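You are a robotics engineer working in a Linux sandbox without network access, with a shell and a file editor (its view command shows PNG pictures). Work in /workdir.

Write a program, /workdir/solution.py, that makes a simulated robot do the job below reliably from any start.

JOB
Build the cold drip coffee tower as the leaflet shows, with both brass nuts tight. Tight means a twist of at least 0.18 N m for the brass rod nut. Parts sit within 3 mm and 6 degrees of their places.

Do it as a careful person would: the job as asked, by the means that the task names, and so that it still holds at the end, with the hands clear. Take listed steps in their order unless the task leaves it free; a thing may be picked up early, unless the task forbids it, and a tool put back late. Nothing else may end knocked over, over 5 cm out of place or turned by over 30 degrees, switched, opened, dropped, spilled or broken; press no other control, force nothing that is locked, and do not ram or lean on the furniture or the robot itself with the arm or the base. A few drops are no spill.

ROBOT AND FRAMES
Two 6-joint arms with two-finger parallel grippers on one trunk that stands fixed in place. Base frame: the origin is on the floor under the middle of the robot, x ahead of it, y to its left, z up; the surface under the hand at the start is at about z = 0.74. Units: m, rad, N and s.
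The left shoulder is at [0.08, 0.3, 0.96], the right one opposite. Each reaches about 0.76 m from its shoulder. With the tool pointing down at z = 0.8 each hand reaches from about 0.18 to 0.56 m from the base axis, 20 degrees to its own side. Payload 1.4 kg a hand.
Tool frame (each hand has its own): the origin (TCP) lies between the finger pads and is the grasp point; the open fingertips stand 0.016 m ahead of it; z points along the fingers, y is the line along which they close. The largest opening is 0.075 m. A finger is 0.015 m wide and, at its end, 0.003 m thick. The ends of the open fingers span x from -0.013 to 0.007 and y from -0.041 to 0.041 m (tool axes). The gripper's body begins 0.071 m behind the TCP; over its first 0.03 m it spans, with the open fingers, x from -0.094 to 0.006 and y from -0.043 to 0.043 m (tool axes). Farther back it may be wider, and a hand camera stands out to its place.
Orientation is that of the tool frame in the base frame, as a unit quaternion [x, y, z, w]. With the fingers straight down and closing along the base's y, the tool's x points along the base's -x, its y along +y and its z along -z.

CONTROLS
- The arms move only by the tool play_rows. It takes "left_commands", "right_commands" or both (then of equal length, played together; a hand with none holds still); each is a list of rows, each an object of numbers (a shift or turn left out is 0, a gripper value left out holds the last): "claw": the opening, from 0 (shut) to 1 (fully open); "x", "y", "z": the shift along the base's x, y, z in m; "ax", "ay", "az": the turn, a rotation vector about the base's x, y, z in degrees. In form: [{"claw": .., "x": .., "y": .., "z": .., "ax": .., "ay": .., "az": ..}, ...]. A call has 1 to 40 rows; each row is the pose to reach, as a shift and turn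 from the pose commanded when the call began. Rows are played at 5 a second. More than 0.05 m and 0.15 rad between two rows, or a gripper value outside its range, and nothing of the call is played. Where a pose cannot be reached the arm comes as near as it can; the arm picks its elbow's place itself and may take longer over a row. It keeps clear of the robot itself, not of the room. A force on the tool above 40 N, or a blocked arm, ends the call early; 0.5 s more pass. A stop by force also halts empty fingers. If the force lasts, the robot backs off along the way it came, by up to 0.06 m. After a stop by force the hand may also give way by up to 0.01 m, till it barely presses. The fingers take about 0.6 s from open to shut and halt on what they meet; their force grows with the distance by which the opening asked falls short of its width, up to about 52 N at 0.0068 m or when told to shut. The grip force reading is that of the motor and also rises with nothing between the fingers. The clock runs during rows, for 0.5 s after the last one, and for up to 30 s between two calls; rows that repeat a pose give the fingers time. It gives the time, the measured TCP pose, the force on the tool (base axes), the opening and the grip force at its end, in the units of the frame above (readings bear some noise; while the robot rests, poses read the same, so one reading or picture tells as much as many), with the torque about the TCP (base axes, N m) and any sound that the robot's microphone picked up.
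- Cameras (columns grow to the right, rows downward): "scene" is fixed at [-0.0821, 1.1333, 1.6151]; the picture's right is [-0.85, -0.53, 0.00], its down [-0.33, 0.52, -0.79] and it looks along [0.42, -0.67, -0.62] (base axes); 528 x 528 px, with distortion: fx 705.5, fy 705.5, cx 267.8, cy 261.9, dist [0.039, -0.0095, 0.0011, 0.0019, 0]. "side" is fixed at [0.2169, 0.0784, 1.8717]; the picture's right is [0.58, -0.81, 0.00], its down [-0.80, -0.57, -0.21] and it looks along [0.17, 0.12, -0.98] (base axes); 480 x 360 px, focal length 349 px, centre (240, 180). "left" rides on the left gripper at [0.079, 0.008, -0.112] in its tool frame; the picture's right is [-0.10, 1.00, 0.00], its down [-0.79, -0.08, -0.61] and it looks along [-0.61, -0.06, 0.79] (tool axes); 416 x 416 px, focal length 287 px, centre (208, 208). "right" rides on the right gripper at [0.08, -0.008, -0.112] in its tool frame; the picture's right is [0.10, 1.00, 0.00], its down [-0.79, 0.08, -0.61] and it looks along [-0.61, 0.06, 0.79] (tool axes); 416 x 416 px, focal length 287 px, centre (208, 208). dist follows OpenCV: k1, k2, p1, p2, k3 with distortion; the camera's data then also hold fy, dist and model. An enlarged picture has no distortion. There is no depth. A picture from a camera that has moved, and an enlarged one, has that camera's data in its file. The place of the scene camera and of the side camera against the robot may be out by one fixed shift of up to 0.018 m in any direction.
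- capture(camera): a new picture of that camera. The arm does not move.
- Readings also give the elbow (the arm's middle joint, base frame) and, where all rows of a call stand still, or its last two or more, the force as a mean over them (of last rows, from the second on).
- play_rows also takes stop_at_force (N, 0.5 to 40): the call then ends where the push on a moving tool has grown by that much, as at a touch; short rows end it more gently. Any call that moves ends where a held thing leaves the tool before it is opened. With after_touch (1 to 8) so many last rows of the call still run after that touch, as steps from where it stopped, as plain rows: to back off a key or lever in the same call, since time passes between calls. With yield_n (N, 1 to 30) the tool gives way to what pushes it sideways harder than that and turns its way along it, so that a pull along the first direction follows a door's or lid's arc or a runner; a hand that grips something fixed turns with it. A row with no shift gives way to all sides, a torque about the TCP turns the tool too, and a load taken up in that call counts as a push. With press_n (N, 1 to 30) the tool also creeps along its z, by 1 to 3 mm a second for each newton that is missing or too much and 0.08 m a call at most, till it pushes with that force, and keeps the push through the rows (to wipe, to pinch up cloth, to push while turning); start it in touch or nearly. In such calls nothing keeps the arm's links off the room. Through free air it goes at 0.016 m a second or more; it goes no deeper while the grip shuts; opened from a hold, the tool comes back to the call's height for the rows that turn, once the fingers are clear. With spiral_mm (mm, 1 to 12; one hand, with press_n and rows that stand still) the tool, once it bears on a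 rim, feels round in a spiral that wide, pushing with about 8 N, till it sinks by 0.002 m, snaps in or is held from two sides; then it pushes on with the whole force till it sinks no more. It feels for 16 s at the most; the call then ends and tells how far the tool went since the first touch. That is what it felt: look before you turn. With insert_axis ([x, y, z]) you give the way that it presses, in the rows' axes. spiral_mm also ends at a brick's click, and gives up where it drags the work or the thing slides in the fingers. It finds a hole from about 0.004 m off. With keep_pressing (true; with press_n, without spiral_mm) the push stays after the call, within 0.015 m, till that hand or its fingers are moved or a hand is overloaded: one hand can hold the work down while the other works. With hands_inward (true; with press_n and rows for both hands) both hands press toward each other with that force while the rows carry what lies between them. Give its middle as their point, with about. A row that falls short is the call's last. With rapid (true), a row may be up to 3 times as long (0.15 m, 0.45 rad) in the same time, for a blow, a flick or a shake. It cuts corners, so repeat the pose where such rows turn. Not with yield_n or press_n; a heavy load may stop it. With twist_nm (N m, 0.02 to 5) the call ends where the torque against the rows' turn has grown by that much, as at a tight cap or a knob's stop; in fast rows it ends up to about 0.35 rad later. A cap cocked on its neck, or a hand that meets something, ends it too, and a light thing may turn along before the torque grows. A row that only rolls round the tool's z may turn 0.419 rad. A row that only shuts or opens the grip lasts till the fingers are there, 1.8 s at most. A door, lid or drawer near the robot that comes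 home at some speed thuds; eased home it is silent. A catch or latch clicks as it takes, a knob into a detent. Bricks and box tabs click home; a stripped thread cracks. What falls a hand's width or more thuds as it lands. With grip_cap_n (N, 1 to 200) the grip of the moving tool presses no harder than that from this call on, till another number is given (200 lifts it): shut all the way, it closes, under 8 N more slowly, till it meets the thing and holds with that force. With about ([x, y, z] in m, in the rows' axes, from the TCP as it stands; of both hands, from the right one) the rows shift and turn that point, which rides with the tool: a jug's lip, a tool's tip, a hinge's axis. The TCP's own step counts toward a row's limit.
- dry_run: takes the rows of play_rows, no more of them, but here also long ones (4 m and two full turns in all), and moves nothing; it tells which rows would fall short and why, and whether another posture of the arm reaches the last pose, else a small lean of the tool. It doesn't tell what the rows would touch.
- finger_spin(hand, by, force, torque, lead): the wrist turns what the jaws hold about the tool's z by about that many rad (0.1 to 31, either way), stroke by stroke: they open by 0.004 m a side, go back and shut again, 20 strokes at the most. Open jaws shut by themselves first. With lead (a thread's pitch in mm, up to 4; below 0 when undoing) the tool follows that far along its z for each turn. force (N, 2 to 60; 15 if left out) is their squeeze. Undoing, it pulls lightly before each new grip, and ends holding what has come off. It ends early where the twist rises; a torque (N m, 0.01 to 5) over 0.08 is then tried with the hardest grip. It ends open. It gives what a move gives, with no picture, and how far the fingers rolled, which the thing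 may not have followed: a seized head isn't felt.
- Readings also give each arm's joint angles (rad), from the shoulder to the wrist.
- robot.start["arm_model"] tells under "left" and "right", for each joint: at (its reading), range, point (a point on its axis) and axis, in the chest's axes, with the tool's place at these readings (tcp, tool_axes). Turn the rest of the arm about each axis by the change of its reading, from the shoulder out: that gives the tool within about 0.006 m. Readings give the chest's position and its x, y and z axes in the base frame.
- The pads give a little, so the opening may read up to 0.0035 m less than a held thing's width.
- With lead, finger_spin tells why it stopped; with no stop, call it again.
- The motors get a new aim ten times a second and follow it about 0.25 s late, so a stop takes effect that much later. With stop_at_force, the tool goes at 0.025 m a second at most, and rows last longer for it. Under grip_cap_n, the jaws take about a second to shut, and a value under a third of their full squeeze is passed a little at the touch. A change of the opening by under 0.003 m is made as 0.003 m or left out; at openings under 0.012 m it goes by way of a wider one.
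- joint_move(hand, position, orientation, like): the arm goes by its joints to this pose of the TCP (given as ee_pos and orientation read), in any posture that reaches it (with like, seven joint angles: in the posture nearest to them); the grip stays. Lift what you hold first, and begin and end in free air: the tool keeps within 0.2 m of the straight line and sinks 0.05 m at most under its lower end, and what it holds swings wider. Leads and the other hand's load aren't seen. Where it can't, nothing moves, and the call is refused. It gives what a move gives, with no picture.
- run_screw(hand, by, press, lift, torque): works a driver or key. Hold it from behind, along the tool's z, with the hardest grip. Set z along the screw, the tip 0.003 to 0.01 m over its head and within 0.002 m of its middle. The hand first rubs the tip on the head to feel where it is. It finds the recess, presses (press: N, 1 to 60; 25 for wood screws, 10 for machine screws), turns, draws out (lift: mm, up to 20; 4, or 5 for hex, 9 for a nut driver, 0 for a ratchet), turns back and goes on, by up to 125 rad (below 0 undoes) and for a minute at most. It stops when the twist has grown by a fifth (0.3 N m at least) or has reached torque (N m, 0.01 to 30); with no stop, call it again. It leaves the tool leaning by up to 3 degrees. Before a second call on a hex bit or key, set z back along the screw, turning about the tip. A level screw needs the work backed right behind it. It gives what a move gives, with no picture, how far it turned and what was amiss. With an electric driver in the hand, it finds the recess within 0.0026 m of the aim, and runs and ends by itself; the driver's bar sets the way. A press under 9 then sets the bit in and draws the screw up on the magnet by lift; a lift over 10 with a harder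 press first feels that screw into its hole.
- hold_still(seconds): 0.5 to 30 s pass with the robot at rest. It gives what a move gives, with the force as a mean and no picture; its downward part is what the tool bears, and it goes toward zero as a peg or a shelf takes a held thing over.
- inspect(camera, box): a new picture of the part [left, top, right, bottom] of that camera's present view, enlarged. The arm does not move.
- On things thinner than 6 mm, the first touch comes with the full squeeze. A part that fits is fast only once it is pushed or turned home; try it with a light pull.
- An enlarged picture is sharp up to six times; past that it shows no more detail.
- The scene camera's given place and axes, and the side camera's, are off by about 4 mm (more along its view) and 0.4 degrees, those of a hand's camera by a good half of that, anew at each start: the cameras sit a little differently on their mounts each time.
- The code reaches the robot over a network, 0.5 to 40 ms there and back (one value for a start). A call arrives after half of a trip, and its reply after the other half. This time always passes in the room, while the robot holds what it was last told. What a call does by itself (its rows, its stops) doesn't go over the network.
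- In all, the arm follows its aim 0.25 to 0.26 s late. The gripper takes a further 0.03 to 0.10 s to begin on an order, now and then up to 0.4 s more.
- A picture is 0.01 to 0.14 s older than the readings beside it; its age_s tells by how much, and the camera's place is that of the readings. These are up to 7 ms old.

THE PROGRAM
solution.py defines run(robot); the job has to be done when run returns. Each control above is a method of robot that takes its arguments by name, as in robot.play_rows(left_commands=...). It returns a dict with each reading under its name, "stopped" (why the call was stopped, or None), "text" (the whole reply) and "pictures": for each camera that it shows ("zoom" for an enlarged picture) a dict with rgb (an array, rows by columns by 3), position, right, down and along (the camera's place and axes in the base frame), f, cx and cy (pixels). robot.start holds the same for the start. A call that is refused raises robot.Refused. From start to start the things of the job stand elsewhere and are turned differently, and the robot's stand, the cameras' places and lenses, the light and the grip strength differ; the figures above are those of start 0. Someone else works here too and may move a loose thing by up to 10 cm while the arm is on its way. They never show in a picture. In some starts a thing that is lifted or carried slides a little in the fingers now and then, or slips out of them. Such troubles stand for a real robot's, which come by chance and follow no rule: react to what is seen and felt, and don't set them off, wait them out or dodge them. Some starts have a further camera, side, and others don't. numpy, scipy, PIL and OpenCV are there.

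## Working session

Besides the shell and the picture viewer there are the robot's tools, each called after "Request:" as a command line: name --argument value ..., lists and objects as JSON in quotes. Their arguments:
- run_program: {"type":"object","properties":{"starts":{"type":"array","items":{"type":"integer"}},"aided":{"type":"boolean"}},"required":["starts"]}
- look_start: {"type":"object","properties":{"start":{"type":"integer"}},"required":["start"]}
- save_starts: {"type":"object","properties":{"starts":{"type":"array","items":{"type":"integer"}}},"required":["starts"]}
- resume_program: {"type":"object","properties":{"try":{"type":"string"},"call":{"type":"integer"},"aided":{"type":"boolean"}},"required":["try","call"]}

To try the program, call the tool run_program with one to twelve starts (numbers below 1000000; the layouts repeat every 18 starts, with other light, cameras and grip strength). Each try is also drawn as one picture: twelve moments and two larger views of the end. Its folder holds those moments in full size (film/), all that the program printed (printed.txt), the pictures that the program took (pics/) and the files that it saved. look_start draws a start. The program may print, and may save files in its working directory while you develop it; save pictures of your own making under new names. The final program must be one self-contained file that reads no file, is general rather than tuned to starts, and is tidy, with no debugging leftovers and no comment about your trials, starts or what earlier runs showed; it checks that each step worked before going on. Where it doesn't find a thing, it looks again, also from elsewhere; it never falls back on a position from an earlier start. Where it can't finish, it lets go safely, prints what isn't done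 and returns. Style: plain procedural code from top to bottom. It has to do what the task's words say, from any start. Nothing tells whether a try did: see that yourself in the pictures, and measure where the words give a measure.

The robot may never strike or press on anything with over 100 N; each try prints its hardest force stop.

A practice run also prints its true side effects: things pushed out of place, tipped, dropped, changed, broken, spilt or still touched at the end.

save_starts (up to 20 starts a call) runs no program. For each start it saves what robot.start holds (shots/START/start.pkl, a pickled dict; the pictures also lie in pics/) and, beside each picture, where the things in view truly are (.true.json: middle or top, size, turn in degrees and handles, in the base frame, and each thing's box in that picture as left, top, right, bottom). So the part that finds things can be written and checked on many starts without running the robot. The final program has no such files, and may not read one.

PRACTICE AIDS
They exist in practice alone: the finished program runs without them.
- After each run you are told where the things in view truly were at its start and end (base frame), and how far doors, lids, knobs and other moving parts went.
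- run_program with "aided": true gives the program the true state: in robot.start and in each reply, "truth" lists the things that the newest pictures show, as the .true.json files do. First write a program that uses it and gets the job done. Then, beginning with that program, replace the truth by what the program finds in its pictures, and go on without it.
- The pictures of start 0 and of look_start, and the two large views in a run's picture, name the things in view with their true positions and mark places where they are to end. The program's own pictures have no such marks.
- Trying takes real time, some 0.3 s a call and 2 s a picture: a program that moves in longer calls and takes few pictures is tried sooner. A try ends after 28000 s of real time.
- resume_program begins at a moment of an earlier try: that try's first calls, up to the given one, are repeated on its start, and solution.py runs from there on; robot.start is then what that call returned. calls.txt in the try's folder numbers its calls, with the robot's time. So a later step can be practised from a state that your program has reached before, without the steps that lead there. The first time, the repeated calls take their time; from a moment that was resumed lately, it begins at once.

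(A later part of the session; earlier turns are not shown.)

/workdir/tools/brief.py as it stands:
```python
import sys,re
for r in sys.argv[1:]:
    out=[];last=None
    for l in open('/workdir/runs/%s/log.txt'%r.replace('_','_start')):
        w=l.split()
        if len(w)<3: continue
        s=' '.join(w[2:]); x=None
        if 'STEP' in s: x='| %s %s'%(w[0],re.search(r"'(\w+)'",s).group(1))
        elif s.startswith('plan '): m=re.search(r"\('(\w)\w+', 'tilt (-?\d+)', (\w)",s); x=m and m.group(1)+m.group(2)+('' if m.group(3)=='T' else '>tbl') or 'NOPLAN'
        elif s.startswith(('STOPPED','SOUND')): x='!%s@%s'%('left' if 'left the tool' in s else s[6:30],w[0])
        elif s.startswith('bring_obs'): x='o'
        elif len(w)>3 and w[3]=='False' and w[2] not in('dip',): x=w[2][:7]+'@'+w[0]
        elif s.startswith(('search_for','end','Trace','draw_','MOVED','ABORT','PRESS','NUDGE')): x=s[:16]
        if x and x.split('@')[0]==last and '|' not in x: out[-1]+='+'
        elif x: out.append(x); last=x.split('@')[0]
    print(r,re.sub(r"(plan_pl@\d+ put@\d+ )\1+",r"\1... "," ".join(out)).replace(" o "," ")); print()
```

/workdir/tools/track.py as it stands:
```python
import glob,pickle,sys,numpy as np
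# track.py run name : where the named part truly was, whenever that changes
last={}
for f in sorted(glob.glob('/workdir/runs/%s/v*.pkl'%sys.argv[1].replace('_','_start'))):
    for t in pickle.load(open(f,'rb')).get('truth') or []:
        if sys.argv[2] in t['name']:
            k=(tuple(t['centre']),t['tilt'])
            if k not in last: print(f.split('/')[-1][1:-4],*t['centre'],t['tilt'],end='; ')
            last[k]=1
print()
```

Request:
run_program --starts '[84,87,80,81,89,76,73,77]' --aided true

```text
start 84: the program ran to its end; ended at 2117 s after 1270 calls; force stops 0; side effects: none; picture: runs/026_start84/film.png
truly, at the start (base frame, m): cork mat middle [0.58, -0.062, 0.744], turned -151.0 degrees; red banded beaker middle [0.541, -0.534, 0.772], turned 66.0 degrees; long wooden spindle middle [0.332, 0.265, 0.784], turned -89.0 degrees; short wooden spindle middle [0.358, 0.168, 0.771], turned -119.0 degrees; wooden yoke middle [0.516, 0.179, 0.745], turned 103.0 degrees; long wooden spindle middle [0.575, -0.163, 0.784], turned 37.0 degrees; short wooden spindle middle [0.298, -0.285, 0.771], turned -162.0 degrees; wooden yoke middle [0.423, -0.245, 0.745], turned -103.0 degrees; green banded grounds cup middle [0.442, 0.33, 0.768], turned -71.0 degrees; blue banded water flask middle [0.7, 0.225, 0.783], turned 103.0 degrees; steel stem sieve middle [0.256, -0.175, 0.761], turned -64.0 degrees; white drip spreader middle [0.548, -0.259, 0.747], turned 69.0 degrees; blue drip valve middle [0.578, -0.362, 0.792], turned 73.0 degrees; wooden flask lid middle [0.566, 0.368, 0.747], turned 20.0 degrees; brass rod nut middle [0.308, -0.06, 0.748], turned 9.0 degrees; brass rod nut middle [0.303, 0.113, 0.748], turned 117.0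 degrees
truly, at the end (base frame, m): cork mat middle [0.45, -0.039, 0.764], turned 176.0 degrees; red banded beaker middle [0.449, -0.037, 0.801], turned 85.0 degrees; long wooden spindle middle [0.455, 0.03, 0.804], turned -119.0 degrees; short wooden spindle middle [0.455, 0.031, 0.889], turned -146.0 degrees; wooden yoke middle [0.449, -0.039, 0.853], turned 85.0 degrees; long wooden spindle middle [0.443, -0.108, 0.804], turned 40.0 degrees; short wooden spindle middle [0.443, -0.109, 0.889], turned -149.0 degrees; wooden yoke middle [0.449, -0.039, 0.925], turned -95.0 degrees; green banded grounds cup middle [0.448, -0.038, 0.87], turned -141.0 degrees; blue banded water flask middle [0.45, -0.038, 0.957], turned 69.0 degrees; steel stem sieve middle [0.448, -0.037, 0.867], turned -26.0 degrees; white drip spreader middle [0.447, -0.037, 0.899], turned 90.0 degrees; blue drip valve middle [0.451, -0.038, 0.97], turned 110.0 degrees; wooden flask lid middle [0.45, -0.039, 1.001], turned -27.0 degrees; brass rod nut middle [0.444, -0.109, 0.938], turned -2.0 degrees; brass rod nut middle [0.455, 0.031, 0.938], turned 79.0 degrees
step 15 1270  2117 end real 3266 cpu 367 mem 339

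start 87: the program ran to its end; ended at 2715 s after 1747 calls; force stops 1, the hardest at 40 N; side effects: none; picture: runs/026_start87/film.png
truly, at the start (base frame, m): cork mat middle [0.77, 0.404, 0.744], turned -161.0 degrees; red banded beaker middle [0.677, -0.45, 0.772], turned -125.0 degrees; long wooden spindle middle [0.709, 0.175, 0.784], turned 0.0 degrees; short wooden spindle middle [0.535, 0.412, 0.771], turned 174.0 degrees; wooden yoke middle [0.593, 0.262, 0.745], turned 94.0 degrees; long wooden spindle middle [0.535, -0.334, 0.784], turned 172.0 degrees; short wooden spindle middle [0.46, -0.352, 0.771], turned 43.0 degrees; wooden yoke middle [0.643, -0.205, 0.745], turned 75.0 degrees; green banded grounds cup middle [0.485, -0.043, 0.768], turned -122.0 degrees; blue banded water flask middle [0.476, 0.093, 0.783], turned -175.0 degrees; steel stem sieve middle [0.472, -0.163, 0.761], turned -13.0 degrees; white drip spreader middle [0.473, -0.249, 0.747], turned 142.0 degrees; blue drip valve middle [0.567, -0.453, 0.792], turned 54.0 degrees; wooden flask lid middle [0.455, 0.281, 0.747], turned -123.0 degrees; brass rod nut middle [0.715, 0.119, 0.748], turned 5.0 degrees; brass rod nut middle [0.469, 0.167, 0.748], turned 84.0 degrees
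truly, at the end (base frame, m): cork mat middle [0.594, 0.013, 0.764], turned 175.0 degrees; red banded beaker middle [0.592, 0.014, 0.801], turned -121.0 degrees; long wooden spindle middle [0.606, 0.082, 0.804], turned -20.0 degrees; short wooden spindle middle [0.605, 0.082, 0.889], turned 123.0 degrees; wooden yoke middle [0.592, 0.013, 0.925], turned 80.0 degrees; long wooden spindle middle [0.58, -0.055, 0.804], turned -180.0 degrees; short wooden spindle middle [0.58, -0.056, 0.889], turned 66.0 degrees; wooden yoke middle [0.592, 0.014, 0.853], turned 79.0 degrees; green banded grounds cup middle [0.593, 0.014, 0.87], turned -96.0 degrees; blue banded water flask middle [0.593, 0.014, 0.957], turned -177.0 degrees; steel stem sieve middle [0.595, 0.014, 0.867], turned -6.0 degrees; white drip spreader middle [0.595, 0.013, 0.899], turned 152.0 degrees; blue drip valve middle [0.595, 0.014, 0.971], turned 99.0 degrees; wooden flask lid middle [0.593, 0.015, 1.001], turned -152.0 degrees; brass rod nut middle [0.58, -0.055, 0.938], turned -14.0 degrees; brass rod nut middle [0.606, 0.082, 0.938], turned 42.0 degrees
step 15 1747  2714 end real 4216 cpu 391 mem 330

start 80: the program ran to its end; ended at 2105 s after 1206 calls; force stops 0; side effects: none; picture: runs/026_start80/film.png
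truly, at the start (base frame, m): cork mat middle [0.588, 0.456, 0.744], turned -148.0 degrees; red banded beaker middle [0.461, -0.422, 0.772], turned 109.0 degrees; long wooden spindle middle [0.354, 0.452, 0.784], turned 69.0 degrees; short wooden spindle middle [0.584, 0.344, 0.771], turned -7.0 degrees; wooden yoke middle [0.451, 0.311, 0.745], turned -92.0 degrees; long wooden spindle middle [0.593, -0.133, 0.784], turned -130.0 degrees; short wooden spindle middle [0.286, -0.23, 0.771], turned 58.0 degrees; wooden yoke middle [0.469, -0.179, 0.745], turned -84.0 degrees; green banded grounds cup middle [0.581, 0.554, 0.768], turned -152.0 degrees; blue banded water flask middle [0.56, 0.237, 0.783], turned 28.0 degrees; steel stem sieve middle [0.589, -0.067, 0.761], turned 83.0 degrees; white drip spreader middle [0.287, -0.343, 0.747], turned 68.0 degrees; blue drip valve middle [0.667, -0.38, 0.792], turned 163.0 degrees; wooden flask lid middle [0.283, 0.299, 0.747], turned -130.0 degrees; brass rod nut middle [0.297, 0.079, 0.748], turned 166.0 degrees; brass rod nut middle [0.296, 0.187, 0.748], turned 111.0 degrees
truly, at the end (base frame, m): cork mat middle [0.454, 0.059, 0.764], turned -166.0 degrees; red banded beaker middle [0.452, 0.059, 0.801], turned 127.0 degrees; long wooden spindle middle [0.454, 0.129, 0.804], turned -14.0 degrees; short wooden spindle middle [0.454, 0.129, 0.889], turned -32.0 degrees; wooden yoke middle [0.452, 0.06, 0.853], turned -91.0 degrees; long wooden spindle middle [0.452, -0.01, 0.804], turned -118.0 degrees; short wooden spindle middle [0.452, -0.011, 0.889], turned 76.0 degrees; wooden yoke middle [0.453, 0.059, 0.925], turned -91.0 degrees; green banded grounds cup middle [0.453, 0.06, 0.87], turned 176.0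 degrees; blue banded water flask middle [0.454, 0.059, 0.957], turned 4.0 degrees; steel stem sieve middle [0.452, 0.059, 0.867], turned 80.0 degrees; white drip spreader middle [0.452, 0.059, 0.899], turned 174.0 degrees; blue drip valve middle [0.453, 0.059, 0.97], turned -149.0 degrees; wooden flask lid middle [0.455, 0.059, 1.001], turned -160.0 degrees; brass rod nut middle [0.452, -0.01, 0.938], turned 105.0 degrees; brass rod nut middle [0.454, 0.13, 0.938], turned 146.0 degrees
step 15 1206  2105 end real 3244 cpu 332 mem 332

start 81: the program ran to its end; ended at 924 s after 489 calls; force stops 0; side effects: none; picture: runs/026_start81/film.png
truly, at the start (base frame, m): cork mat middle [0.268, 0.229, 0.744], turned 127.0 degrees; red banded beaker middle [0.558, -0.328, 0.772], turned 78.0 degrees; long wooden spindle middle [0.417, 0.332, 0.784], turned -72.0 degrees; short wooden spindle middle [0.531, 0.403, 0.771], turned 48.0 degrees; wooden yoke middle [0.411, 0.199, 0.745], turned -75.0 degrees; long wooden spindle middle [0.522, -0.175, 0.784], turned 39.0 degrees; short wooden spindle middle [0.344, -0.481, 0.771], turned 82.0 degrees; wooden yoke middle [0.399, -0.317, 0.745], turned 109.0 degrees; green banded grounds cup middle [0.271, 0.077, 0.768], turned -116.0 degrees; blue banded water flask middle [0.578, 0.334, 0.783], turned -2.0 degrees; steel stem sieve middle [0.525, -0.492, 0.761], turned 129.0 degrees; white drip spreader middle [0.271, -0.233, 0.747], turned -39.0 degrees; blue drip valve middle [0.578, -0.011, 0.792], turned 156.0 degrees; wooden flask lid middle [0.779, 0.215, 0.747], turned 58.0 degrees; brass rod nut middle [0.37, -0.191, 0.748], turned 167.0 degrees; brass rod nut middle [0.583, -0.203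, 0.748], turned -158.0 degrees
truly, at the end (base frame, m): cork mat middle [0.456, -0.039, 0.764], turned 67.0 degrees; red banded beaker middle [0.455, -0.039, 0.801], turned 82.0 degrees; long wooden spindle middle [0.455, 0.03, 0.804], turned -81.0 degrees; short wooden spindle middle [0.531, 0.403, 0.771], turned 48.0 degrees; wooden yoke middle [0.454, -0.04, 0.853], turned -90.0 degrees; long wooden spindle middle [0.454, -0.11, 0.804], turned 47.0 degrees; short wooden spindle middle [0.344, -0.481, 0.771], turned 82.0 degrees; wooden yoke middle [0.399, -0.317, 0.745], turned 109.0 degrees; green banded grounds cup middle [0.453, -0.04, 0.87], turned -127.0 degrees; blue banded water flask middle [0.578, 0.334, 0.783], turned -2.0 degrees; steel stem sieve middle [0.584, -0.478, 0.751], turned 130.0 degrees; white drip spreader middle [0.271, -0.233, 0.747], turned -39.0 degrees; blue drip valve middle [0.578, -0.011, 0.792], turned 156.0 degrees; wooden flask lid middle [0.779, 0.215, 0.747], turned 58.0 degrees; brass rod nut middle [0.37, -0.191, 0.748], turned 167.0 degrees; brass rod nut middle [0.583, -0.203, 0.748], turned -158.0 degrees
Not done: sieve, spreader, short, short, yoke, nut, nut, flask, valve, lid
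step 6  489   924 end real 1110 cpu 264 mem 394

start 89: the program ran to its end; ended at 2135 s after 1250 calls; force stops 0; side effects: none; picture: runs/026_start89/film.png
truly, at the start (base frame, m): cork mat middle [0.262, -0.058, 0.744], turned 57.0 degrees; red banded beaker middle [0.312, -0.517, 0.772], turned -81.0 degrees; long wooden spindle middle [0.524, 0.028, 0.784], turned -34.0 degrees; short wooden spindle middle [0.767, 0.141, 0.771], turned -174.0 degrees; wooden yoke middle [0.424, 0.068, 0.745], turned -94.0 degrees; long wooden spindle middle [0.635, -0.262, 0.784], turned 98.0 degrees; short wooden spindle middle [0.488, -0.435, 0.771], turned 35.0 degrees; wooden yoke middle [0.579, -0.594, 0.745], turned 57.0 degrees; green banded grounds cup middle [0.395, 0.287, 0.768], turned -109.0 degrees; blue banded water flask middle [0.621, 0.067, 0.783], turned 75.0 degrees; steel stem sieve middle [0.357, -0.25, 0.761], turned -59.0 degrees; white drip spreader middle [0.397, -0.463, 0.747], turned -2.0 degrees; blue drip valve middle [0.585, -0.079, 0.792], turned -19.0 degrees; wooden flask lid middle [0.499, 0.286, 0.747], turned -93.0 degrees; brass rod nut middle [0.373, -0.385, 0.748], turned -132.0 degrees; brass rod nut middle [0.548, -0.218, 0.748], turned 55.0 degrees
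truly, at the end (base frame, m): cork mat middle [0.454, -0.14, 0.764], turned 32.0 degrees; red banded beaker middle [0.454, -0.14, 0.801], turned -39.0 degrees; long wooden spindle middle [0.453, -0.07, 0.804], turned -47.0 degrees; short wooden spindle middle [0.453, -0.07, 0.889], turned 160.0 degrees; wooden yoke middle [0.453, -0.14, 0.925], turned -90.0 degrees; long wooden spindle middle [0.453, -0.21, 0.804], turned 107.0 degrees; short wooden spindle middle [0.453, -0.211, 0.889], turned 77.0 degrees; wooden yoke middle [0.453, -0.14, 0.853], turned 90.0 degrees; green banded grounds cup middle [0.454, -0.14, 0.87], turned -162.0 degrees; blue banded water flask middle [0.452, -0.14, 0.957], turned 53.0 degrees; steel stem sieve middle [0.455, -0.14, 0.867], turned -51.0 degrees; white drip spreader middle [0.454, -0.14, 0.899], turned 47.0 degrees; blue drip valve middle [0.452, -0.139, 0.97], turned -54.0 degrees; wooden flask lid middle [0.452, -0.141, 1.001], turned -140.0 degrees; brass rod nut middle [0.454, -0.21, 0.938], turned -104.0 degrees; brass rod nut middle [0.453, -0.07, 0.938], turned 51.0 degrees
step 15 1250  2135 end real 3170 cpu 349 mem 341

start 76: the program ran to its end; ended at 2058 s after 1152 calls; force stops 0; side effects: none; picture: runs/026_start76/film.png
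truly, at the start (base frame, m): cork mat middle [0.515, 0.509, 0.744], turned -33.0 degrees; red banded beaker middle [0.545, -0.423, 0.772], turned -155.0 degrees; long wooden spindle middle [0.559, 0.327, 0.784], turned -139.0 degrees; short wooden spindle middle [0.553, 0.134, 0.771], turned 12.0 degrees; wooden yoke middle [0.557, 0.228, 0.745], turned -9.0 degrees; long wooden spindle middle [0.41, -0.263, 0.784], turned 108.0 degrees; short wooden spindle middle [0.618, -0.226, 0.771], turned 131.0 degrees; wooden yoke middle [0.483, -0.171, 0.745], turned -94.0 degrees; green banded grounds cup middle [0.319, 0.286, 0.768], turned 165.0 degrees; blue banded water flask middle [0.746, 0.312, 0.783], turned 34.0 degrees; steel stem sieve middle [0.356, 0.162, 0.761], turned -134.0 degrees; white drip spreader middle [0.351, -0.358, 0.747], turned 71.0 degrees; blue drip valve middle [0.555, -0.184, 0.792], turned -88.0 degrees; wooden flask lid middle [0.398, 0.47, 0.747], turned -145.0 degrees; brass rod nut middle [0.348, 0.073, 0.748], turned 174.0 degrees; brass rod nut middle [0.347, -0.007, 0.748], turned -112.0 degrees
truly, at the end (base frame, m): cork mat middle [0.458, 0.062, 0.764], turned -60.0 degrees; red banded beaker middle [0.458, 0.06, 0.801], turned -145.0 degrees; long wooden spindle middle [0.46, 0.131, 0.804], turned -169.0 degrees; short wooden spindle middle [0.46, 0.131, 0.889], turned 6.0 degrees; wooden yoke middle [0.457, 0.06, 0.853], turned -92.0 degrees; long wooden spindle middle [0.455, -0.008, 0.804], turned 123.0 degrees; short wooden spindle middle [0.455, -0.009, 0.889], turned 159.0 degrees; wooden yoke middle [0.457, 0.061, 0.925], turned -92.0 degrees; green banded grounds cup middle [0.458, 0.061, 0.87], turned 123.0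 degrees; blue banded water flask middle [0.458, 0.061, 0.957], turned 2.0 degrees; steel stem sieve middle [0.458, 0.06, 0.867], turned -140.0 degrees; white drip spreader middle [0.458, 0.06, 0.899], turned 124.0 degrees; blue drip valve middle [0.458, 0.06, 0.97], turned -61.0 degrees; wooden flask lid middle [0.458, 0.06, 1.001], turned 164.0 degrees; brass rod nut middle [0.46, 0.131, 0.938], turned 172.0 degrees; brass rod nut middle [0.456, -0.009, 0.938], turned -98.0 degrees
step 15 1152  2058 end real 3137 cpu 345 mem 337

start 73: the program ran to its end; ended at 2308 s after 1334 calls; force stops 0; side effects: none; picture: runs/026_start73/film.png
truly, at the start (base frame, m): cork mat middle [0.338, -0.002, 0.744], turned -73.0 degrees; red banded beaker middle [0.508, -0.578, 0.772], turned -11.0 degrees; long wooden spindle middle [0.629, 0.201, 0.784], turned -93.0 degrees; short wooden spindle middle [0.491, 0.235, 0.771], turned 106.0 degrees; wooden yoke middle [0.543, 0.064, 0.745], turned -78.0 degrees; long wooden spindle middle [0.786, -0.529, 0.784], turned -64.0 degrees; short wooden spindle middle [0.59, -0.482, 0.771], turned -74.0 degrees; wooden yoke middle [0.391, -0.327, 0.745], turned -158.0 degrees; green banded grounds cup middle [0.413, 0.125, 0.768], turned 120.0 degrees; blue banded water flask middle [0.689, 0.15, 0.783], turned -176.0 degrees; steel stem sieve middle [0.553, -0.289, 0.761], turned -153.0 degrees; white drip spreader middle [0.615, -0.41, 0.747], turned -120.0 degrees; blue drip valve middle [0.417, -0.617, 0.792], turned 126.0 degrees; wooden flask lid middle [0.32, 0.24, 0.747], turned 85.0 degrees; brass rod nut middle [0.592, -0.091, 0.748], turned 45.0 degrees; brass rod nut middle [0.427, 0.0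, 0.748], turned -1.0 degrees
truly, at the end (base frame, m): cork mat middle [0.503, -0.14, 0.764], turned -120.0 degrees; red banded beaker middle [0.503, -0.14, 0.801], turned 20.0 degrees; long wooden spindle middle [0.502, -0.069, 0.804], turned -154.0 degrees; short wooden spindle middle [0.502, -0.07, 0.889], turned 71.0 degrees; wooden yoke middle [0.503, -0.14, 0.925], turned -89.0 degrees; long wooden spindle middle [0.504, -0.209, 0.804], turned -61.0 degrees; short wooden spindle middle [0.504, -0.21, 0.889], turned -45.0 degrees; wooden yoke middle [0.503, -0.14, 0.853], turned -89.0 degrees; green banded grounds cup middle [0.501, -0.14, 0.87], turned 67.0 degrees; blue banded water flask middle [0.502, -0.14, 0.957], turned 146.0 degrees; steel stem sieve middle [0.5, -0.141, 0.867], turned -135.0 degrees; white drip spreader middle [0.5, -0.141, 0.899], turned -70.0 degrees; blue drip valve middle [0.502, -0.14, 0.97], turned -172.0 degrees; wooden flask lid middle [0.502, -0.139, 1.001], turned 37.0 degrees; brass rod nut middle [0.504, -0.21, 0.938], turned -12.0 degrees; brass rod nut middle [0.502, -0.07, 0.938], turned -7.0 degrees
step 15 1334  2308 end real 3395 cpu 370 mem 339

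start 77: the program ran to its end; ended at 2072 s after 1151 calls; force stops 0; side effects: none; picture: runs/026_start77/film.png
truly, at the start (base frame, m): cork mat middle [0.524, 0.28, 0.744], turned -141.0 degrees; red banded beaker middle [0.275, 0.206, 0.772], turned 77.0 degrees; long wooden spindle middle [0.493, 0.598, 0.784], turned 0.0 degrees; short wooden spindle middle [0.367, 0.37, 0.771], turned -127.0 degrees; wooden yoke middle [0.389, 0.495, 0.745], turned -100.0 degrees; long wooden spindle middle [0.524, 0.054, 0.784], turned -37.0 degrees; short wooden spindle middle [0.601, -0.166, 0.771], turned 19.0 degrees; wooden yoke middle [0.354, -0.016, 0.745], turned 134.0 degrees; green banded grounds cup middle [0.491, 0.481, 0.768], turned -126.0 degrees; blue banded water flask middle [0.446, 0.678, 0.783], turned 20.0 degrees; steel stem sieve middle [0.22, 0.123, 0.761], turned -119.0 degrees; white drip spreader middle [0.494, -0.096, 0.747], turned 10.0 degrees; blue drip valve middle [0.589, -0.066, 0.792], turned -9.0 degrees; wooden flask lid middle [0.299, 0.65, 0.747], turned -133.0 degrees; brass rod nut middle [0.216, 0.521, 0.748], turned 107.0 degrees; brass rod nut middle [0.507, 0.139, 0.748], turned -95.0 degrees
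truly, at the end (base frame, m): cork mat middle [0.404, 0.209, 0.764], turned -161.0 degrees; red banded beaker middle [0.404, 0.21, 0.801], turned 130.0 degrees; long wooden spindle middle [0.404, 0.279, 0.804], turned 3.0 degrees; short wooden spindle middle [0.404, 0.28, 0.889], turned -146.0 degrees; wooden yoke middle [0.402, 0.21, 0.853], turned -92.0 degrees; long wooden spindle middle [0.4, 0.14, 0.804], turned -17.0 degrees; short wooden spindle middle [0.4, 0.14, 0.889], turned 61.0 degrees; wooden yoke middle [0.402, 0.21, 0.925], turned 89.0 degrees; green banded grounds cup middle [0.401, 0.21, 0.87], turned 150.0 degrees; blue banded water flask middle [0.403, 0.209, 0.957], turned -47.0 degrees; steel stem sieve middle [0.4, 0.21, 0.867], turned -148.0 degrees; white drip spreader middle [0.4, 0.211, 0.899], turned 39.0 degrees; blue drip valve middle [0.404, 0.209, 0.97], turned 16.0 degrees; wooden flask lid middle [0.403, 0.21, 1.001], turned 157.0 degrees; brass rod nut middle [0.405, 0.28, 0.938], turned 13.0 degrees; brass rod nut middle [0.401, 0.14, 0.938], turned -143.0 degrees
step 15 1151  2072 end real 3029 cpu 313 mem 335
```

```bash
cd /workdir; awk '/STEP 6 /,0' runs/026_start81/log.txt | cut -c1-190 | head -60; python3 tools/track.py 026_81 sieve
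```

```text
 407   734 ==== STEP 6 ('sieve', 'cup', 0, 105.5, 121, 158) real 902
 407   734 plan sieve [ 517.  -505.2  740. ] ('right', 'tilt 25', True) 4.0s
 412   750  refit sieve 2 [-455.9  -71.4    0. ] lean [0. 0.] yaw -88.7 moved [-0.  -0.2  0.   0.   0.   0. ] ri 0.86/1.0 [-1.1  1.2 -0.9] sc 0.78/1.0 [ 0.1  0.  -0.1] si 0.91/1.0 [-0.1  0. 
 414   752  refit sieve 1 [-457.9  -74.     0. ] lean [0. 0.] yaw -88.7 moved [ 2.6 -2.1  0.   0.   0.   0. ] ri 0.89/1.0 [-0.3  0.2 -0.2]
 416   755  poise True 2 [-0.5  0.3  0.   0.8 -0.1  0.2] h 8.8 el 1.48
 418   758  dip True 2 0.1 dq [ 1 18  0 -1  2  0] lag [-2 30  5  6 -9  7]
 419   760  opening (0, 25) 0.0107 24.8
 420   762 pick True
 421   765 STOPPED stopped in row 5 (right hand): the held thing left the tool; the commanded pose is now the measured one
 421   765 travel False
 421   765 line_up False
 421   765 put False
 426   769  found False [ 539.  -510.7  945.2] [-0.2  0.1  1. ] 0.03
 426   769 find_again False
 445   775  found False [ 539.  -510.7  945.2] [-0.2  0.1  1. ] 0.01
 445   775 find_again False
 458   819  found False [ 539.  -510.7  945.2] [-0.2  0.1  1. ] 0.04
 458   819 find_again False
 458   819 look_at False
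 458   819 look_at False
 468   860  found False [ 539.  -510.7  945.2] [-0.2  0.1  1. ] 0.04
 468   860 find_again False
 468   860 search_for False
 473   890  refit sieve 0 [ -0.4   1.5 102.3] lean [-1.9  0.3] yaw -86.6 moved [-1.6 -0.5 -3.2  1.9 -0.3 -0. ] le 0.43/0.6 [-0.7 -1.5 -2.5] sc 0.49/0.7 [ 0.1  0.1 -0.1] si 0.43/0.8 [-0.2 -0.
 473   890  refit sieve 2 [ 12.7  -6.  101.6] lean [-7.2 12. ] yaw -87.0 moved [ 0.5 -0.2 -0.7 -1.3 -2.5 -0. ] le 0.88/0.5 [ 0.  -0.1 -0.2] sc 0.69/0.5 [-0. -0. -0.] si 0.65/0.6 [-0. -0. -0.
 475   899 TEXT right hand out of reach, approached as far as the arm can: row 1 (row 1: the arm would meet the robot's body; short by 0.021 m and 0.087 rad)
 475   899 travel False
 475   899 look_at False
 475   899 bring_observer False
 479   899  refit sieve 0 [ -0.4   2.1 101.5] lean [-1.9  1.1] yaw -87.1 moved [-0.9  0.1 -4.   1.9 -1.2 -0. ] le 0.44/0.6 [-0.6 -1.8 -2.7] ri 0.66/0.5 [ 1.  -1.2 -1.3] sc 0.50/0.7 [ 0.1  0.
 481   908 bring_observer False
 485   908  refit sieve 0 [ -0.8   1.  102.8] lean [-0.8  3.4] yaw -87.0 moved [ 0.6 -0.  -2.7  0.7 -3.4 -0. ] le 0.41/0.6 [-0.5 -1.7 -2.5] ri 0.56/0.6 [-0.9 -0.3 -1.2] sc 0.45/0.7 [ 0.2  0.
 485   908  TRUTH green banded grounds cup [0.453, -0.04, 0.87] [0.842, 0.898] 0 -127.0
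 485   908 seated False
 489   924 end real 1110 cpu 264 mem 394
0075_survey 0.525 -0.492 0.761 0; 0426_find 0.584 -0.478 0.751 105; 
```

```bash
cd /workdir && python3 tools/brief.py 026_84 026_87 026_80 026_89 026_76 026_73 026_77 | cut -c1-900; grep -h -A2 -B3 STOPPED runs/026_start87/log.txt | cut -c1-170
```

```text
026_84 | 76 mat r32 | 119 beaker r25 | 164 long r60 | 213 long r60 | 276 yoke l32 | 333 cup l25 | 390 sieve l32 | 436 spreader r32 | 479 short r39 | 532 short l48 | 590 yoke r25 | 638 nut r32 | 894 nut r25 | 1102 flask l48 | 1147 valve r44 PRESS True 13 [  | 1203 lid l44 end real 3266 cp

026_87 | 75 mat NOPLAN draw_nearer True l39 | 146 beaker r56 | 199 long l60 | 251 long r60 | 303 yoke r39>tbl found@309 find_ag@309 r52 | 410 cup l48 | 452 sieve l48 | 511 spreader r52 MOVED pick@518 r52 | 562 short l48 | 612 short r56 | 657 yoke l48 | 708 nut l48 !D stopped in row 4 (left@1009 | 1054 nut l52 | 1458 flask l52 | 1517 valve r72 PRESS True 14 [  o+ | 1591 lid l52 NUDGE beaker rig end real 4216 cp

026_80 | 76 mat l25 | 114 beaker r25 | 164 long l60 | 211 long r60 | 260 yoke l25 | 301 cup l39 | 346 sieve r32 MOVED pick@352 r32 | 394 spreader r32 | 431 short l32 | 475 short l39 | 523 yoke l44 | 566 nut l18 | 790 nut r32 | 995 flask l39 | 1031 valve r56 PRESS True 10 [  | 1090 lid r48 lower@1126+ end real 3244 cp

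026_89 | 75 mat r11 MOVED pick@81 r11 | 118 beaker r18 | 165 long l60 | 213 long r60 | 264 yoke r39>tbl r25 | 347 cup r56 | 398 sieve r25 | 445 spreader r25 lower@479 | 500 short l68 | 545 short r32 | 593 yoke r25 | 638 nut r25 | 845 nut r18 | 1068 flask l48 | 1120 valve r39 PRESS True 15 [  | 1183 lid l52 end real 3170 cp

026_76 | 75 mat l25 | 107 beaker r25 o++ seated@155 l18 | 194 long l60 | 242 long l60 | 281 yoke l25 | 333 cup l18 | 372 sieve l25 | 412 spreader r32 o++ | 456 short l32 | 494 short r32 | 544 yoke r39 | 582 nut l25 | 796 nut l32 | 999 flask l60 | 1041 valve r56 PRESS True 10 [  | 1093 lid l32 end real 3137 cp

026_73 r32>tbl travel@80 pick@80 r39>tbl | 107 mat r18 | 155 beaker r25 | 202 long l60 | 256 long r80 | 303 yoke r25 | 345 cup r32 | 394 sieve r25 o++ | 465 spreader r39 o++ lower@503 o++ lower@525 o++ lower@561 o++ | 594 short l48 | 646 short r39 | 692 yoke r39 | 733 nut r32 | 952 nut r25 | 1155 flask l60 | 1206 valve r44 PRESS True 13 [  | 1252 lid r39 o+++ end real 3395 cp

026_77 | 76 mat l18 MOVED pick@80 l18 | 111 beaker l3 | 144 long l60 | 190 long r60 | 238 yoke l25 | 285 cup l25 | 323 sieve l17>tbl l25 o+ | 394 spreader l32 | 434 short l25 | 470 short r48 | 512 yoke l18 | 549 nut l11 | 760 nut l18 | 975 flask l32 | 1023 valve l48 PRESS True 8 [ 3 | 1077 lid l32 end real 3029 cp

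1001  1634  opening (0, 200) 0.0243 54.9
1005  1641  stroke 72 0.02 [9, 6, 2, 9] 0.14 0.0243
1007  1643  opening (0.046,) 0.0464 0.0
1009  1649 STOPPED stopped in row 4 (left hand): the force on the tool passed its limit at 40 N (the readings are from after the stop); the commanded pose is now the meas
1012  1653  opening (0, 200) 0.0243 55.4
1017  1662  stroke 69 0.3 [6, 8, 23, 26, 38] 0.47 0.0243
```

```bash
cd /workdir && cat src/20_shapes.py | sed -n 1,125p; sed -n 1,150p src/60_survey.py
```

```text
# ---------------------------------------------------------------- shapes of the things
# A piece is a list of edge samples (point, the normals of its two faces), a list of solids (a box
# cut to a hollow cylinder: low corner, high corner, x, inner and outer radius) and a material.
# Sizes are given in mm. A thing is a dict with its kind and the pose T of its foot.

WOOD, CORK, BRASS, BLUE, RED, GREEN, GREY, STEEL, GLASS, DARK, STONE, TABLETOP, WHITE = range(13)
ROD_X = 70 * MM
ROD_TOP = 200 * MM
LEAFLET_SLANT = 150 / 260


def lathe(profile, material, x=0.0):
    """A turned piece from its closed, anticlockwise (radius, height) profile."""
    points = np.array(profile, float)
    steps = np.roll(points, -1, 0) - points
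    normals = unit(np.c_[steps[:, 1], -steps[:, 0]])
    facets = 72 if points[:, 0].max() > 20 else 36
    angles = np.arange(facets) * 2 * np.pi / facets
    half = np.pi / facets

    def swept(rz, lag=0.0):
        return np.c_[rz[0] * np.cos(angles + lag), rz[0] * np.sin(angles + lag), np.full(facets, rz[1])]

    edges, solids = [], []
    for i, (point, step) in enumerate(zip(points, steps)):
        if point[0] > 0 and normals[i - 1] @ step < 0:
            ring = np.c_[swept(point), swept(normals[i - 1]), swept(normals[i])]
            edges.append(ring[::1 if point[0] > 8 else 3])
        radius = min(point[0], point[0] + step[0])
        if radius > 0:
            count = int(abs(step[1]) / 2.5)
            for k in range(count):
                edges.append(np.c_[swept(point + step * (k + 0.5) / count),
                                   swept(normals[i], -half), swept(normals[i], half)])
            if step[1] > 0:
                solids.append([x - radius, -radius, point[1], x + radius, radius, point[1] + step[1],
                               x, points[:, 0].min(), radius])
    edges = np.vstack(edges)
    edges[:, 0] += x
    return edges, np.array(solids), material


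def block(low, high, material, axes=(0, 1, 2), bore=(0.0, 0.0)):
    """A box with its edges along the given axes, and an upright bore (x, radius)."""
    corners = np.array([low, high], float)
    edges = []
    for a in axes:
        b, c = (a + 1) % 3, (a + 2) % 3
        for along in np.arange(low[a] + 3, high[a] - 2, 3.0):
            for i, j in ((0, 0), (0, 1), (1, 0), (1, 1)):
                row = np.zeros(9)
                row[[a, b, c, 3 + b, 6 + c]] = along, corners[i, b], corners[j, c], 2 * i - 1, 2 * j - 1
                edges.append(row)
    return np.array(edges), np.array([[*low, *high, *bore, 1000.0]]), material


def sheet(corners, spacing, material, solids=()):
    """The rim of a thin, nearly flat piece, along the open line through its corners."""
    corners = np.array(corners, float)
    normal = unit(np.cross(corners, np.roll(corners, -1, 0)).sum(0))
    edges = []
    for a, b in zip(corners, corners[1:]):
        outward = 0.01 * unit(np.cross(b - a, normal))
        count = max(2, int(np.linalg.norm(b - a) / spacing))
        edges += [np.r_[a + (b - a) * (k + 0.5) / count, outward + normal, outward - normal] for k in range(count)]
    return np.array(edges), np.array(solids).reshape(-1, 9), material


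def tube(inner, outer, low, high, material, bevel=0.0, x=0.0):
    top = [(outer, high - bevel), (outer - bevel, high)] if bevel else [(outer, high)]
    return lathe([(inner, low), (outer, low), *top, (inner, high)], material, x)


def spindle(h):
    return lathe([(4.6, 0), (13, 0), (13, 7), (9.3, 11), (10.2, h / 2), (9.3, h - 11), (13, h - 7), (13, h),
                  (4.6, h)], WOOD)


def vessel(radius, height, band, colour, neck):
    return shape(radius, height, tube(radius, radius + 0.3, band, band + 4.4, colour),
                 tube(radius - 2, radius, 15, height, GLASS), tube(0, neck, 0, 15, GLASS))


def fingertip(side):
    corners = [(-24.7, 37.5, -9.6), (-15.7, 37.5, 2.9), (-3.2, 37.5, 15.7), (5.8, 37.5, 15.7), (5.8, 39.8, 15.7),
               (6.3, 43.8, -9.6)]
    return sheet(np.array(corners) * [1, side, 1], 0.7, DARK)


def shape(radius, height, *pieces):
    edges = np.vstack([p[0] for p in pieces])
    return {"radius": radius * MM, "height": height * MM, "pieces": [p[0][:, :3] * MM for p in pieces],
            "points": edges[:, :3] * MM, "face_a": edges[:, 3:6], "face_b": edges[:, 6:9],
            "material": np.concatenate([np.full(len(p[0]), p[2]) for p in pieces]),
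            "solids": np.vstack([p[1] for p in pieces]) * MM,
            "solid_material": np.concatenate([np.full(len(p[1]), p[2]) for p in pieces])}


SHAPES = {
    "leaflet": shape(290, 260,
                     sheet([(0, -212, 2), (0, 212, 2), (150, 212, 260), (150, -212, 260), (0, -212, 2)], 8, GREY,
                           [[0, -208, 6, 1, 208, 256, 0, 0, 1000], [20, -205, 0, 175, 205, 6, 0, 0, 1000]]),
                     sheet([(10, 212, 2), (190, 212, 2), (190, -212, 2), (10, -212, 2)], 16, GREY)),
    "base": shape(107, 200, block((-95, -50, 1.5), (95, 50, 19), STONE),
                  lathe([(32.1 + 2.5 * np.cos(a), 22 + 2 * np.sin(a)) for a in (np.arange(8) + 0.5) * np.pi / 4], BRASS),
                  tube(0, 3.9, 20, 200, STEEL, 0, 70), tube(0, 3.9, 20, 200, STEEL, 0, -70)),
    "mat": shape(29, 9, tube(0, 29, 0, 9, CORK, 1.5)),
    "beaker": vessel(28, 65, 49.5, RED, 28),
    "long": shape(13, 88, spindle(88)),
    "short": shape(13, 62, spindle(62)),
    "yoke": shape(85, 10, tube(21, 34, 0, 10, WOOD, 0.8),
                  tube(4.7, 15, 0, 10, WOOD, 0.8, 70), tube(4.7, 15, 0, 10, WOOD, 0.8, -70),
                  block((27, -15, 0), (70, 15, 9.7), WOOD, (0,), (70, 4.7)),
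                  block((-70, -15, 0), (-27, 15, 9.7), WOOD, (0,), (-70, 4.7))),
    "cup": vessel(27, 56, 41, GREEN, 20),
    "sieve": shape(16, 43, tube(0, 16, 0, 3, GREY), tube(0, 2, 3, 29, STEEL), tube(0, 6, 29, 43, STEEL, 2.5)),
    "spreader": shape(28, 14, tube(0, 28, 5, 14, GREY), tube(0, 23, 0, 5, GREY)),
    "nut": shape(13, 16, lathe([(0, 0), (9, 0), (9, 4), (12.5, 4), (12.5, 13), (10.5, 16), (0, 16)], BRASS)),
    "flask": vessel(28, 86, 69.4, BLUE, 20),
    "valve": shape(16, 104, tube(0, 16, 0, 11, BLUE), tube(0, 3, 11, 82, STEEL), tube(0, 6, 82, 104, BLUE, 2.5)),
    "lid": shape(29, 15, tube(8.7, 29, 5.5, 15, WOOD, 1.8), tube(8.7, 24, 0, 5.5, WOOD)),
    "trunk": shape(460, 700, block((-90, -440, 70), (155, 440, 155), DARK), tube(0, 35, 155, 700, DARK, 0, -50)),
    "fingertips": shape(50, 16, fingertip(1), fingertip(-1)),
}
# On the table, the spreader's wall mirrors its green, and what lies under the rim is lost in the shade.
# ---------------------------------------------------------------- finding the things

FIXED_CAMERAS = {}
HAND_LENSES = {}
SEARCH_ORDER = ("leaflet", "base", "yoke", "yoke", "long", "long", "short", "short", "lid", "mat", "spreader",
                "valve", "flask", "beaker", "cup", "nut", "nut", "sieve")
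SEARCH_YAWS = {"leaflet": range(-48, 49, 4), "base": range(0, 180, 8), "yoke": range(0, 180, 10)}
TABLE_MIDDLE, TABLE_REACH = np.array([0.55, 0.0, TABLE]), 0.85
# Postures of the left arm, high over everything, from which its camera sweeps its half of the table.
OVERLOOKS = np.array([(1.0, -0.3, 1.8, 1.4, 0.4, 1.5), (0.4, 0.5, 0.9, 1.4, 0.3, 1.1), (-0.7, 0.0, 1.6, 1.2, -0.3, 1.5),
                      (-0.3, -0.2, 1.8, 1.35, 0.0, 0.0), (-0.8, -0.3, 1.8, 1.4, -0.1, -1.2),
                      (-0.3, 0.3, 1.2, 1.3, -0.3, -1.5), (0.8, 0.1, 1.6, 1.2, 0.5, -1.4), (0.7, -0.2, 1.8, 1.35, 0.0, 0.0)])


def lens_now(camera):
    if camera in FIXED_CAMERAS:
        return FIXED_CAMERAS[camera]
    return dict(HAND_LENSES[camera], T=tool_now(camera) @ ARMS[camera]["camera"])


def hide_arms(view):
    """Takes the arms out of a view's clear part. Round the fingers, what is plainly too bright or colourful stays."""
    fingers = dict(view, clear=np.ones_like(view["clear"]))
    for hand in HANDS:
        for centres, (_, side, piece) in zip(body_at(hand, links_now(hand), ARMS[hand]["opening"]), BODY):
            cover(fingers if side else view, centres, piece[:, 3] * 1.15 + (1 if hand == view["camera"] else 2) * MM)
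    if "maps" in view:
        colourful = sum(view["maps"][m] // 4 for m in (WOOD, CORK, BRASS, BLUE)) > 38
        plain = view["rgb"].max(2) > np.where(colourful, 45, 130)
        view["clear"] &= fingers["clear"] | cv2.erode(plain.astype(np.uint8), np.ones((5, 5)))
    return view


def park(robot, hand, points=TABLE_MIDDLE + grid(0.5, 0.05) * [0.5, 1, 0]):
    """Folds an arm away at its side, where it hides the fewest of the points from the fixed cameras."""
    postures = np.array([(yaw * SIDE[hand], -0.45, 1.95, 1.4, 0, 0) for yaw in (1.3, 0.7, 1.9)])
    hidden = sum(in_the_way(hand, postures[:, None], lens["T"][:3, 3], points).mean(1) for lens in FIXED_CAMERAS.values())
    goal = postures[np.argmin(hidden + np.array([0, 0.02, 0.05]))]
    return np.abs(links_now(hand) - goal).max() < 0.2 or travel(robot, hand, goal)


def take_view(robot, camera, centre=None, radius=0.0):
    """A new view of a camera, or an enlarged one of a ball round centre."""
    lens = lens_now(camera)
    share = 1.0
    if centre is not None:
        share = 2 * radius * lens["f"] / np.linalg.norm(centre - lens["T"][:3, 3]) / lens["size"].min()
    if share > 0.8 and camera in HANDS:
        picture = robot.capture(camera=camera)["pictures"][camera]
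    else:
        half = lens["size"] * np.clip(share, 1 / 6, 0.8) / 2
        middle = np.clip(project(lens, centre), half, lens["size"] - half)
        box = np.r_[middle - half, middle + half].round().astype(int).tolist()
        picture = robot.inspect(camera=camera, box=box)["pictures"]["zoom"]
    view = dict(make_view(picture, camera), T=lens["T"].copy())
    if camera in HANDS:
        view["gears"] = ARMS[camera]["gears"]
    return hide_arms(view)


def take_mosaic(robot, camera):
    """A fixed camera's whole view, three times as sharp."""
    w, h = (FIXED_CAMERAS[camera]["size"] // 3).tolist()
    tiles = [robot.inspect(camera=camera, box=[w * i, h * j, w * (i + 1), h * (j + 1)])["pictures"]["zoom"]
             for j in range(3) for i in range(3)]
    view = make_view(join_tiles(tiles, robot.start["pictures"][camera], 3), camera)
    return hide_arms(dict(view, T=FIXED_CAMERAS[camera]["T"].copy()))


def likely_places(view, kind, centre, reach, lean):
    """Patch by patch of the table, where a view looks most like a thing of this kind, and how much."""
    form = SHAPES[kind]
    step = max(2.5 * MM, form["radius"] / 22)
    shifts, patch = grid(17 * step, step), grid(15 * step + min(form["radius"], 0.03), step)
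    shifts = shifts[np.abs(shifts).max(1) < 12.5 * step]
    found = []
    for spot in centre + grid(reach + 8 * step, 24 * step):
        pixels = project(view, spot + form["pieces"][0].mean(0) + patch)[None]
        clear = sample(view["clear"], pixels)
        own, table = ((sample(view["maps"][m], pixels) * clear > 100).sum() for m in (form["material"][0], TABLETOP))
        if own > 5 and table > 0.15 * len(patch):
            for yaw in range(0, 360, 10) if lean % 180 else SEARCH_YAWS.get(kind, [0]):
                thing = {"kind": kind, "T": resting(kind, *spot[:2], yaw * DEG, lean * DEG)}
                scores = contrast(view, outline(view, thing), shifts, step)
                found.append((scores.max(), shifted(thing["T"], shifts[scores.argmax()])))
    return found


def least_support(thing):
    return 0.42 if is_vessel(thing) else 0.57


def candidates(views, kind, centre, reach, obstacles, lean=0):
    """Up to five poses, apart from each other and from the obstacles, where a thing of this kind may stand."""
    places, poses = [place for view in views for place in likely_places(view, kind, centre, reach, lean)], []
    for score, T in sorted(places, key=lambda place: -place[0])[:60]:
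        if score > 0.1 and len(poses) < 5 and all(np.linalg.norm((T - other)[:3, 3]) > 0.02 for other in poses) \
                and room_around(apply(T, SHAPES[kind]["points"]), 0.0, obstacles) > -4 * MM:
            poses.append(T)
    return poses


def hunt(views, kind, centre=TABLE_MIDDLE, reach=TABLE_REACH, leans=(0,)):
    """Seeks a thing that rests on the table, in what the known things leave of the views."""
    views = [dict(view, clear=view["clear"].copy()) for view in views]
    for view in views:
        for thing in surroundings():
            for piece in SHAPES[thing["kind"]]["pieces"]:
                cover(view, apply(thing["T"], piece[::3]), 0.8 * MM)
    best, best_share = None, 0.0
    slides = np.arange(-4, 5) * 0.04 if kind == "leaflet" else [0.0]
    starts = [T for lean in leans for T in candidates(views, kind, centre, reach, THINGS, lean)]
    for T in [T @ upright(0, y, 0) for T in starts for y in slides]:
        thing = {"kind": kind, "T": T, "seat": np.eye(4)} if kind == "base" else {"kind": kind, "T": T}
        size = max(1.0, SHAPES[kind]["radius"] / 0.07)
        fit(views, [thing], [on_table(thing, 10 * size)], np.array([4, 3, 2, 1.5]) * size)
        share, visible = support(views, thing, within=1.2 * size)
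        if share * min(1, visible / 0.7) > max(best_share, least_support(thing)):
            best, best_share = thing, share * min(1, visible / 0.7)
    return best


def shows_yaw(thing):
    return thing["kind"] in SEARCH_YAWS or np.sin(lean_of(thing["T"])) > 0.5


def on_table(thing, shift):
    return loosen(thing, (shift, shift, 0), (0, 0, shift * shows_yaw(thing)))


def missing_kinds():
    kinds = list(SEARCH_ORDER)
    for thing in THINGS:
        kinds.remove(thing["kind"])
    return kinds


def hunt_missing(views):
    for kind in missing_kinds():
        thing = hunt(views, kind)
        if thing:
            THINGS.append(thing)


def landmarks():
    return [thing for thing in THINGS if thing["kind"] != "leaflet"]


def loose_parts():
    return [thing for thing in landmarks() if "seat" not in thing]
```

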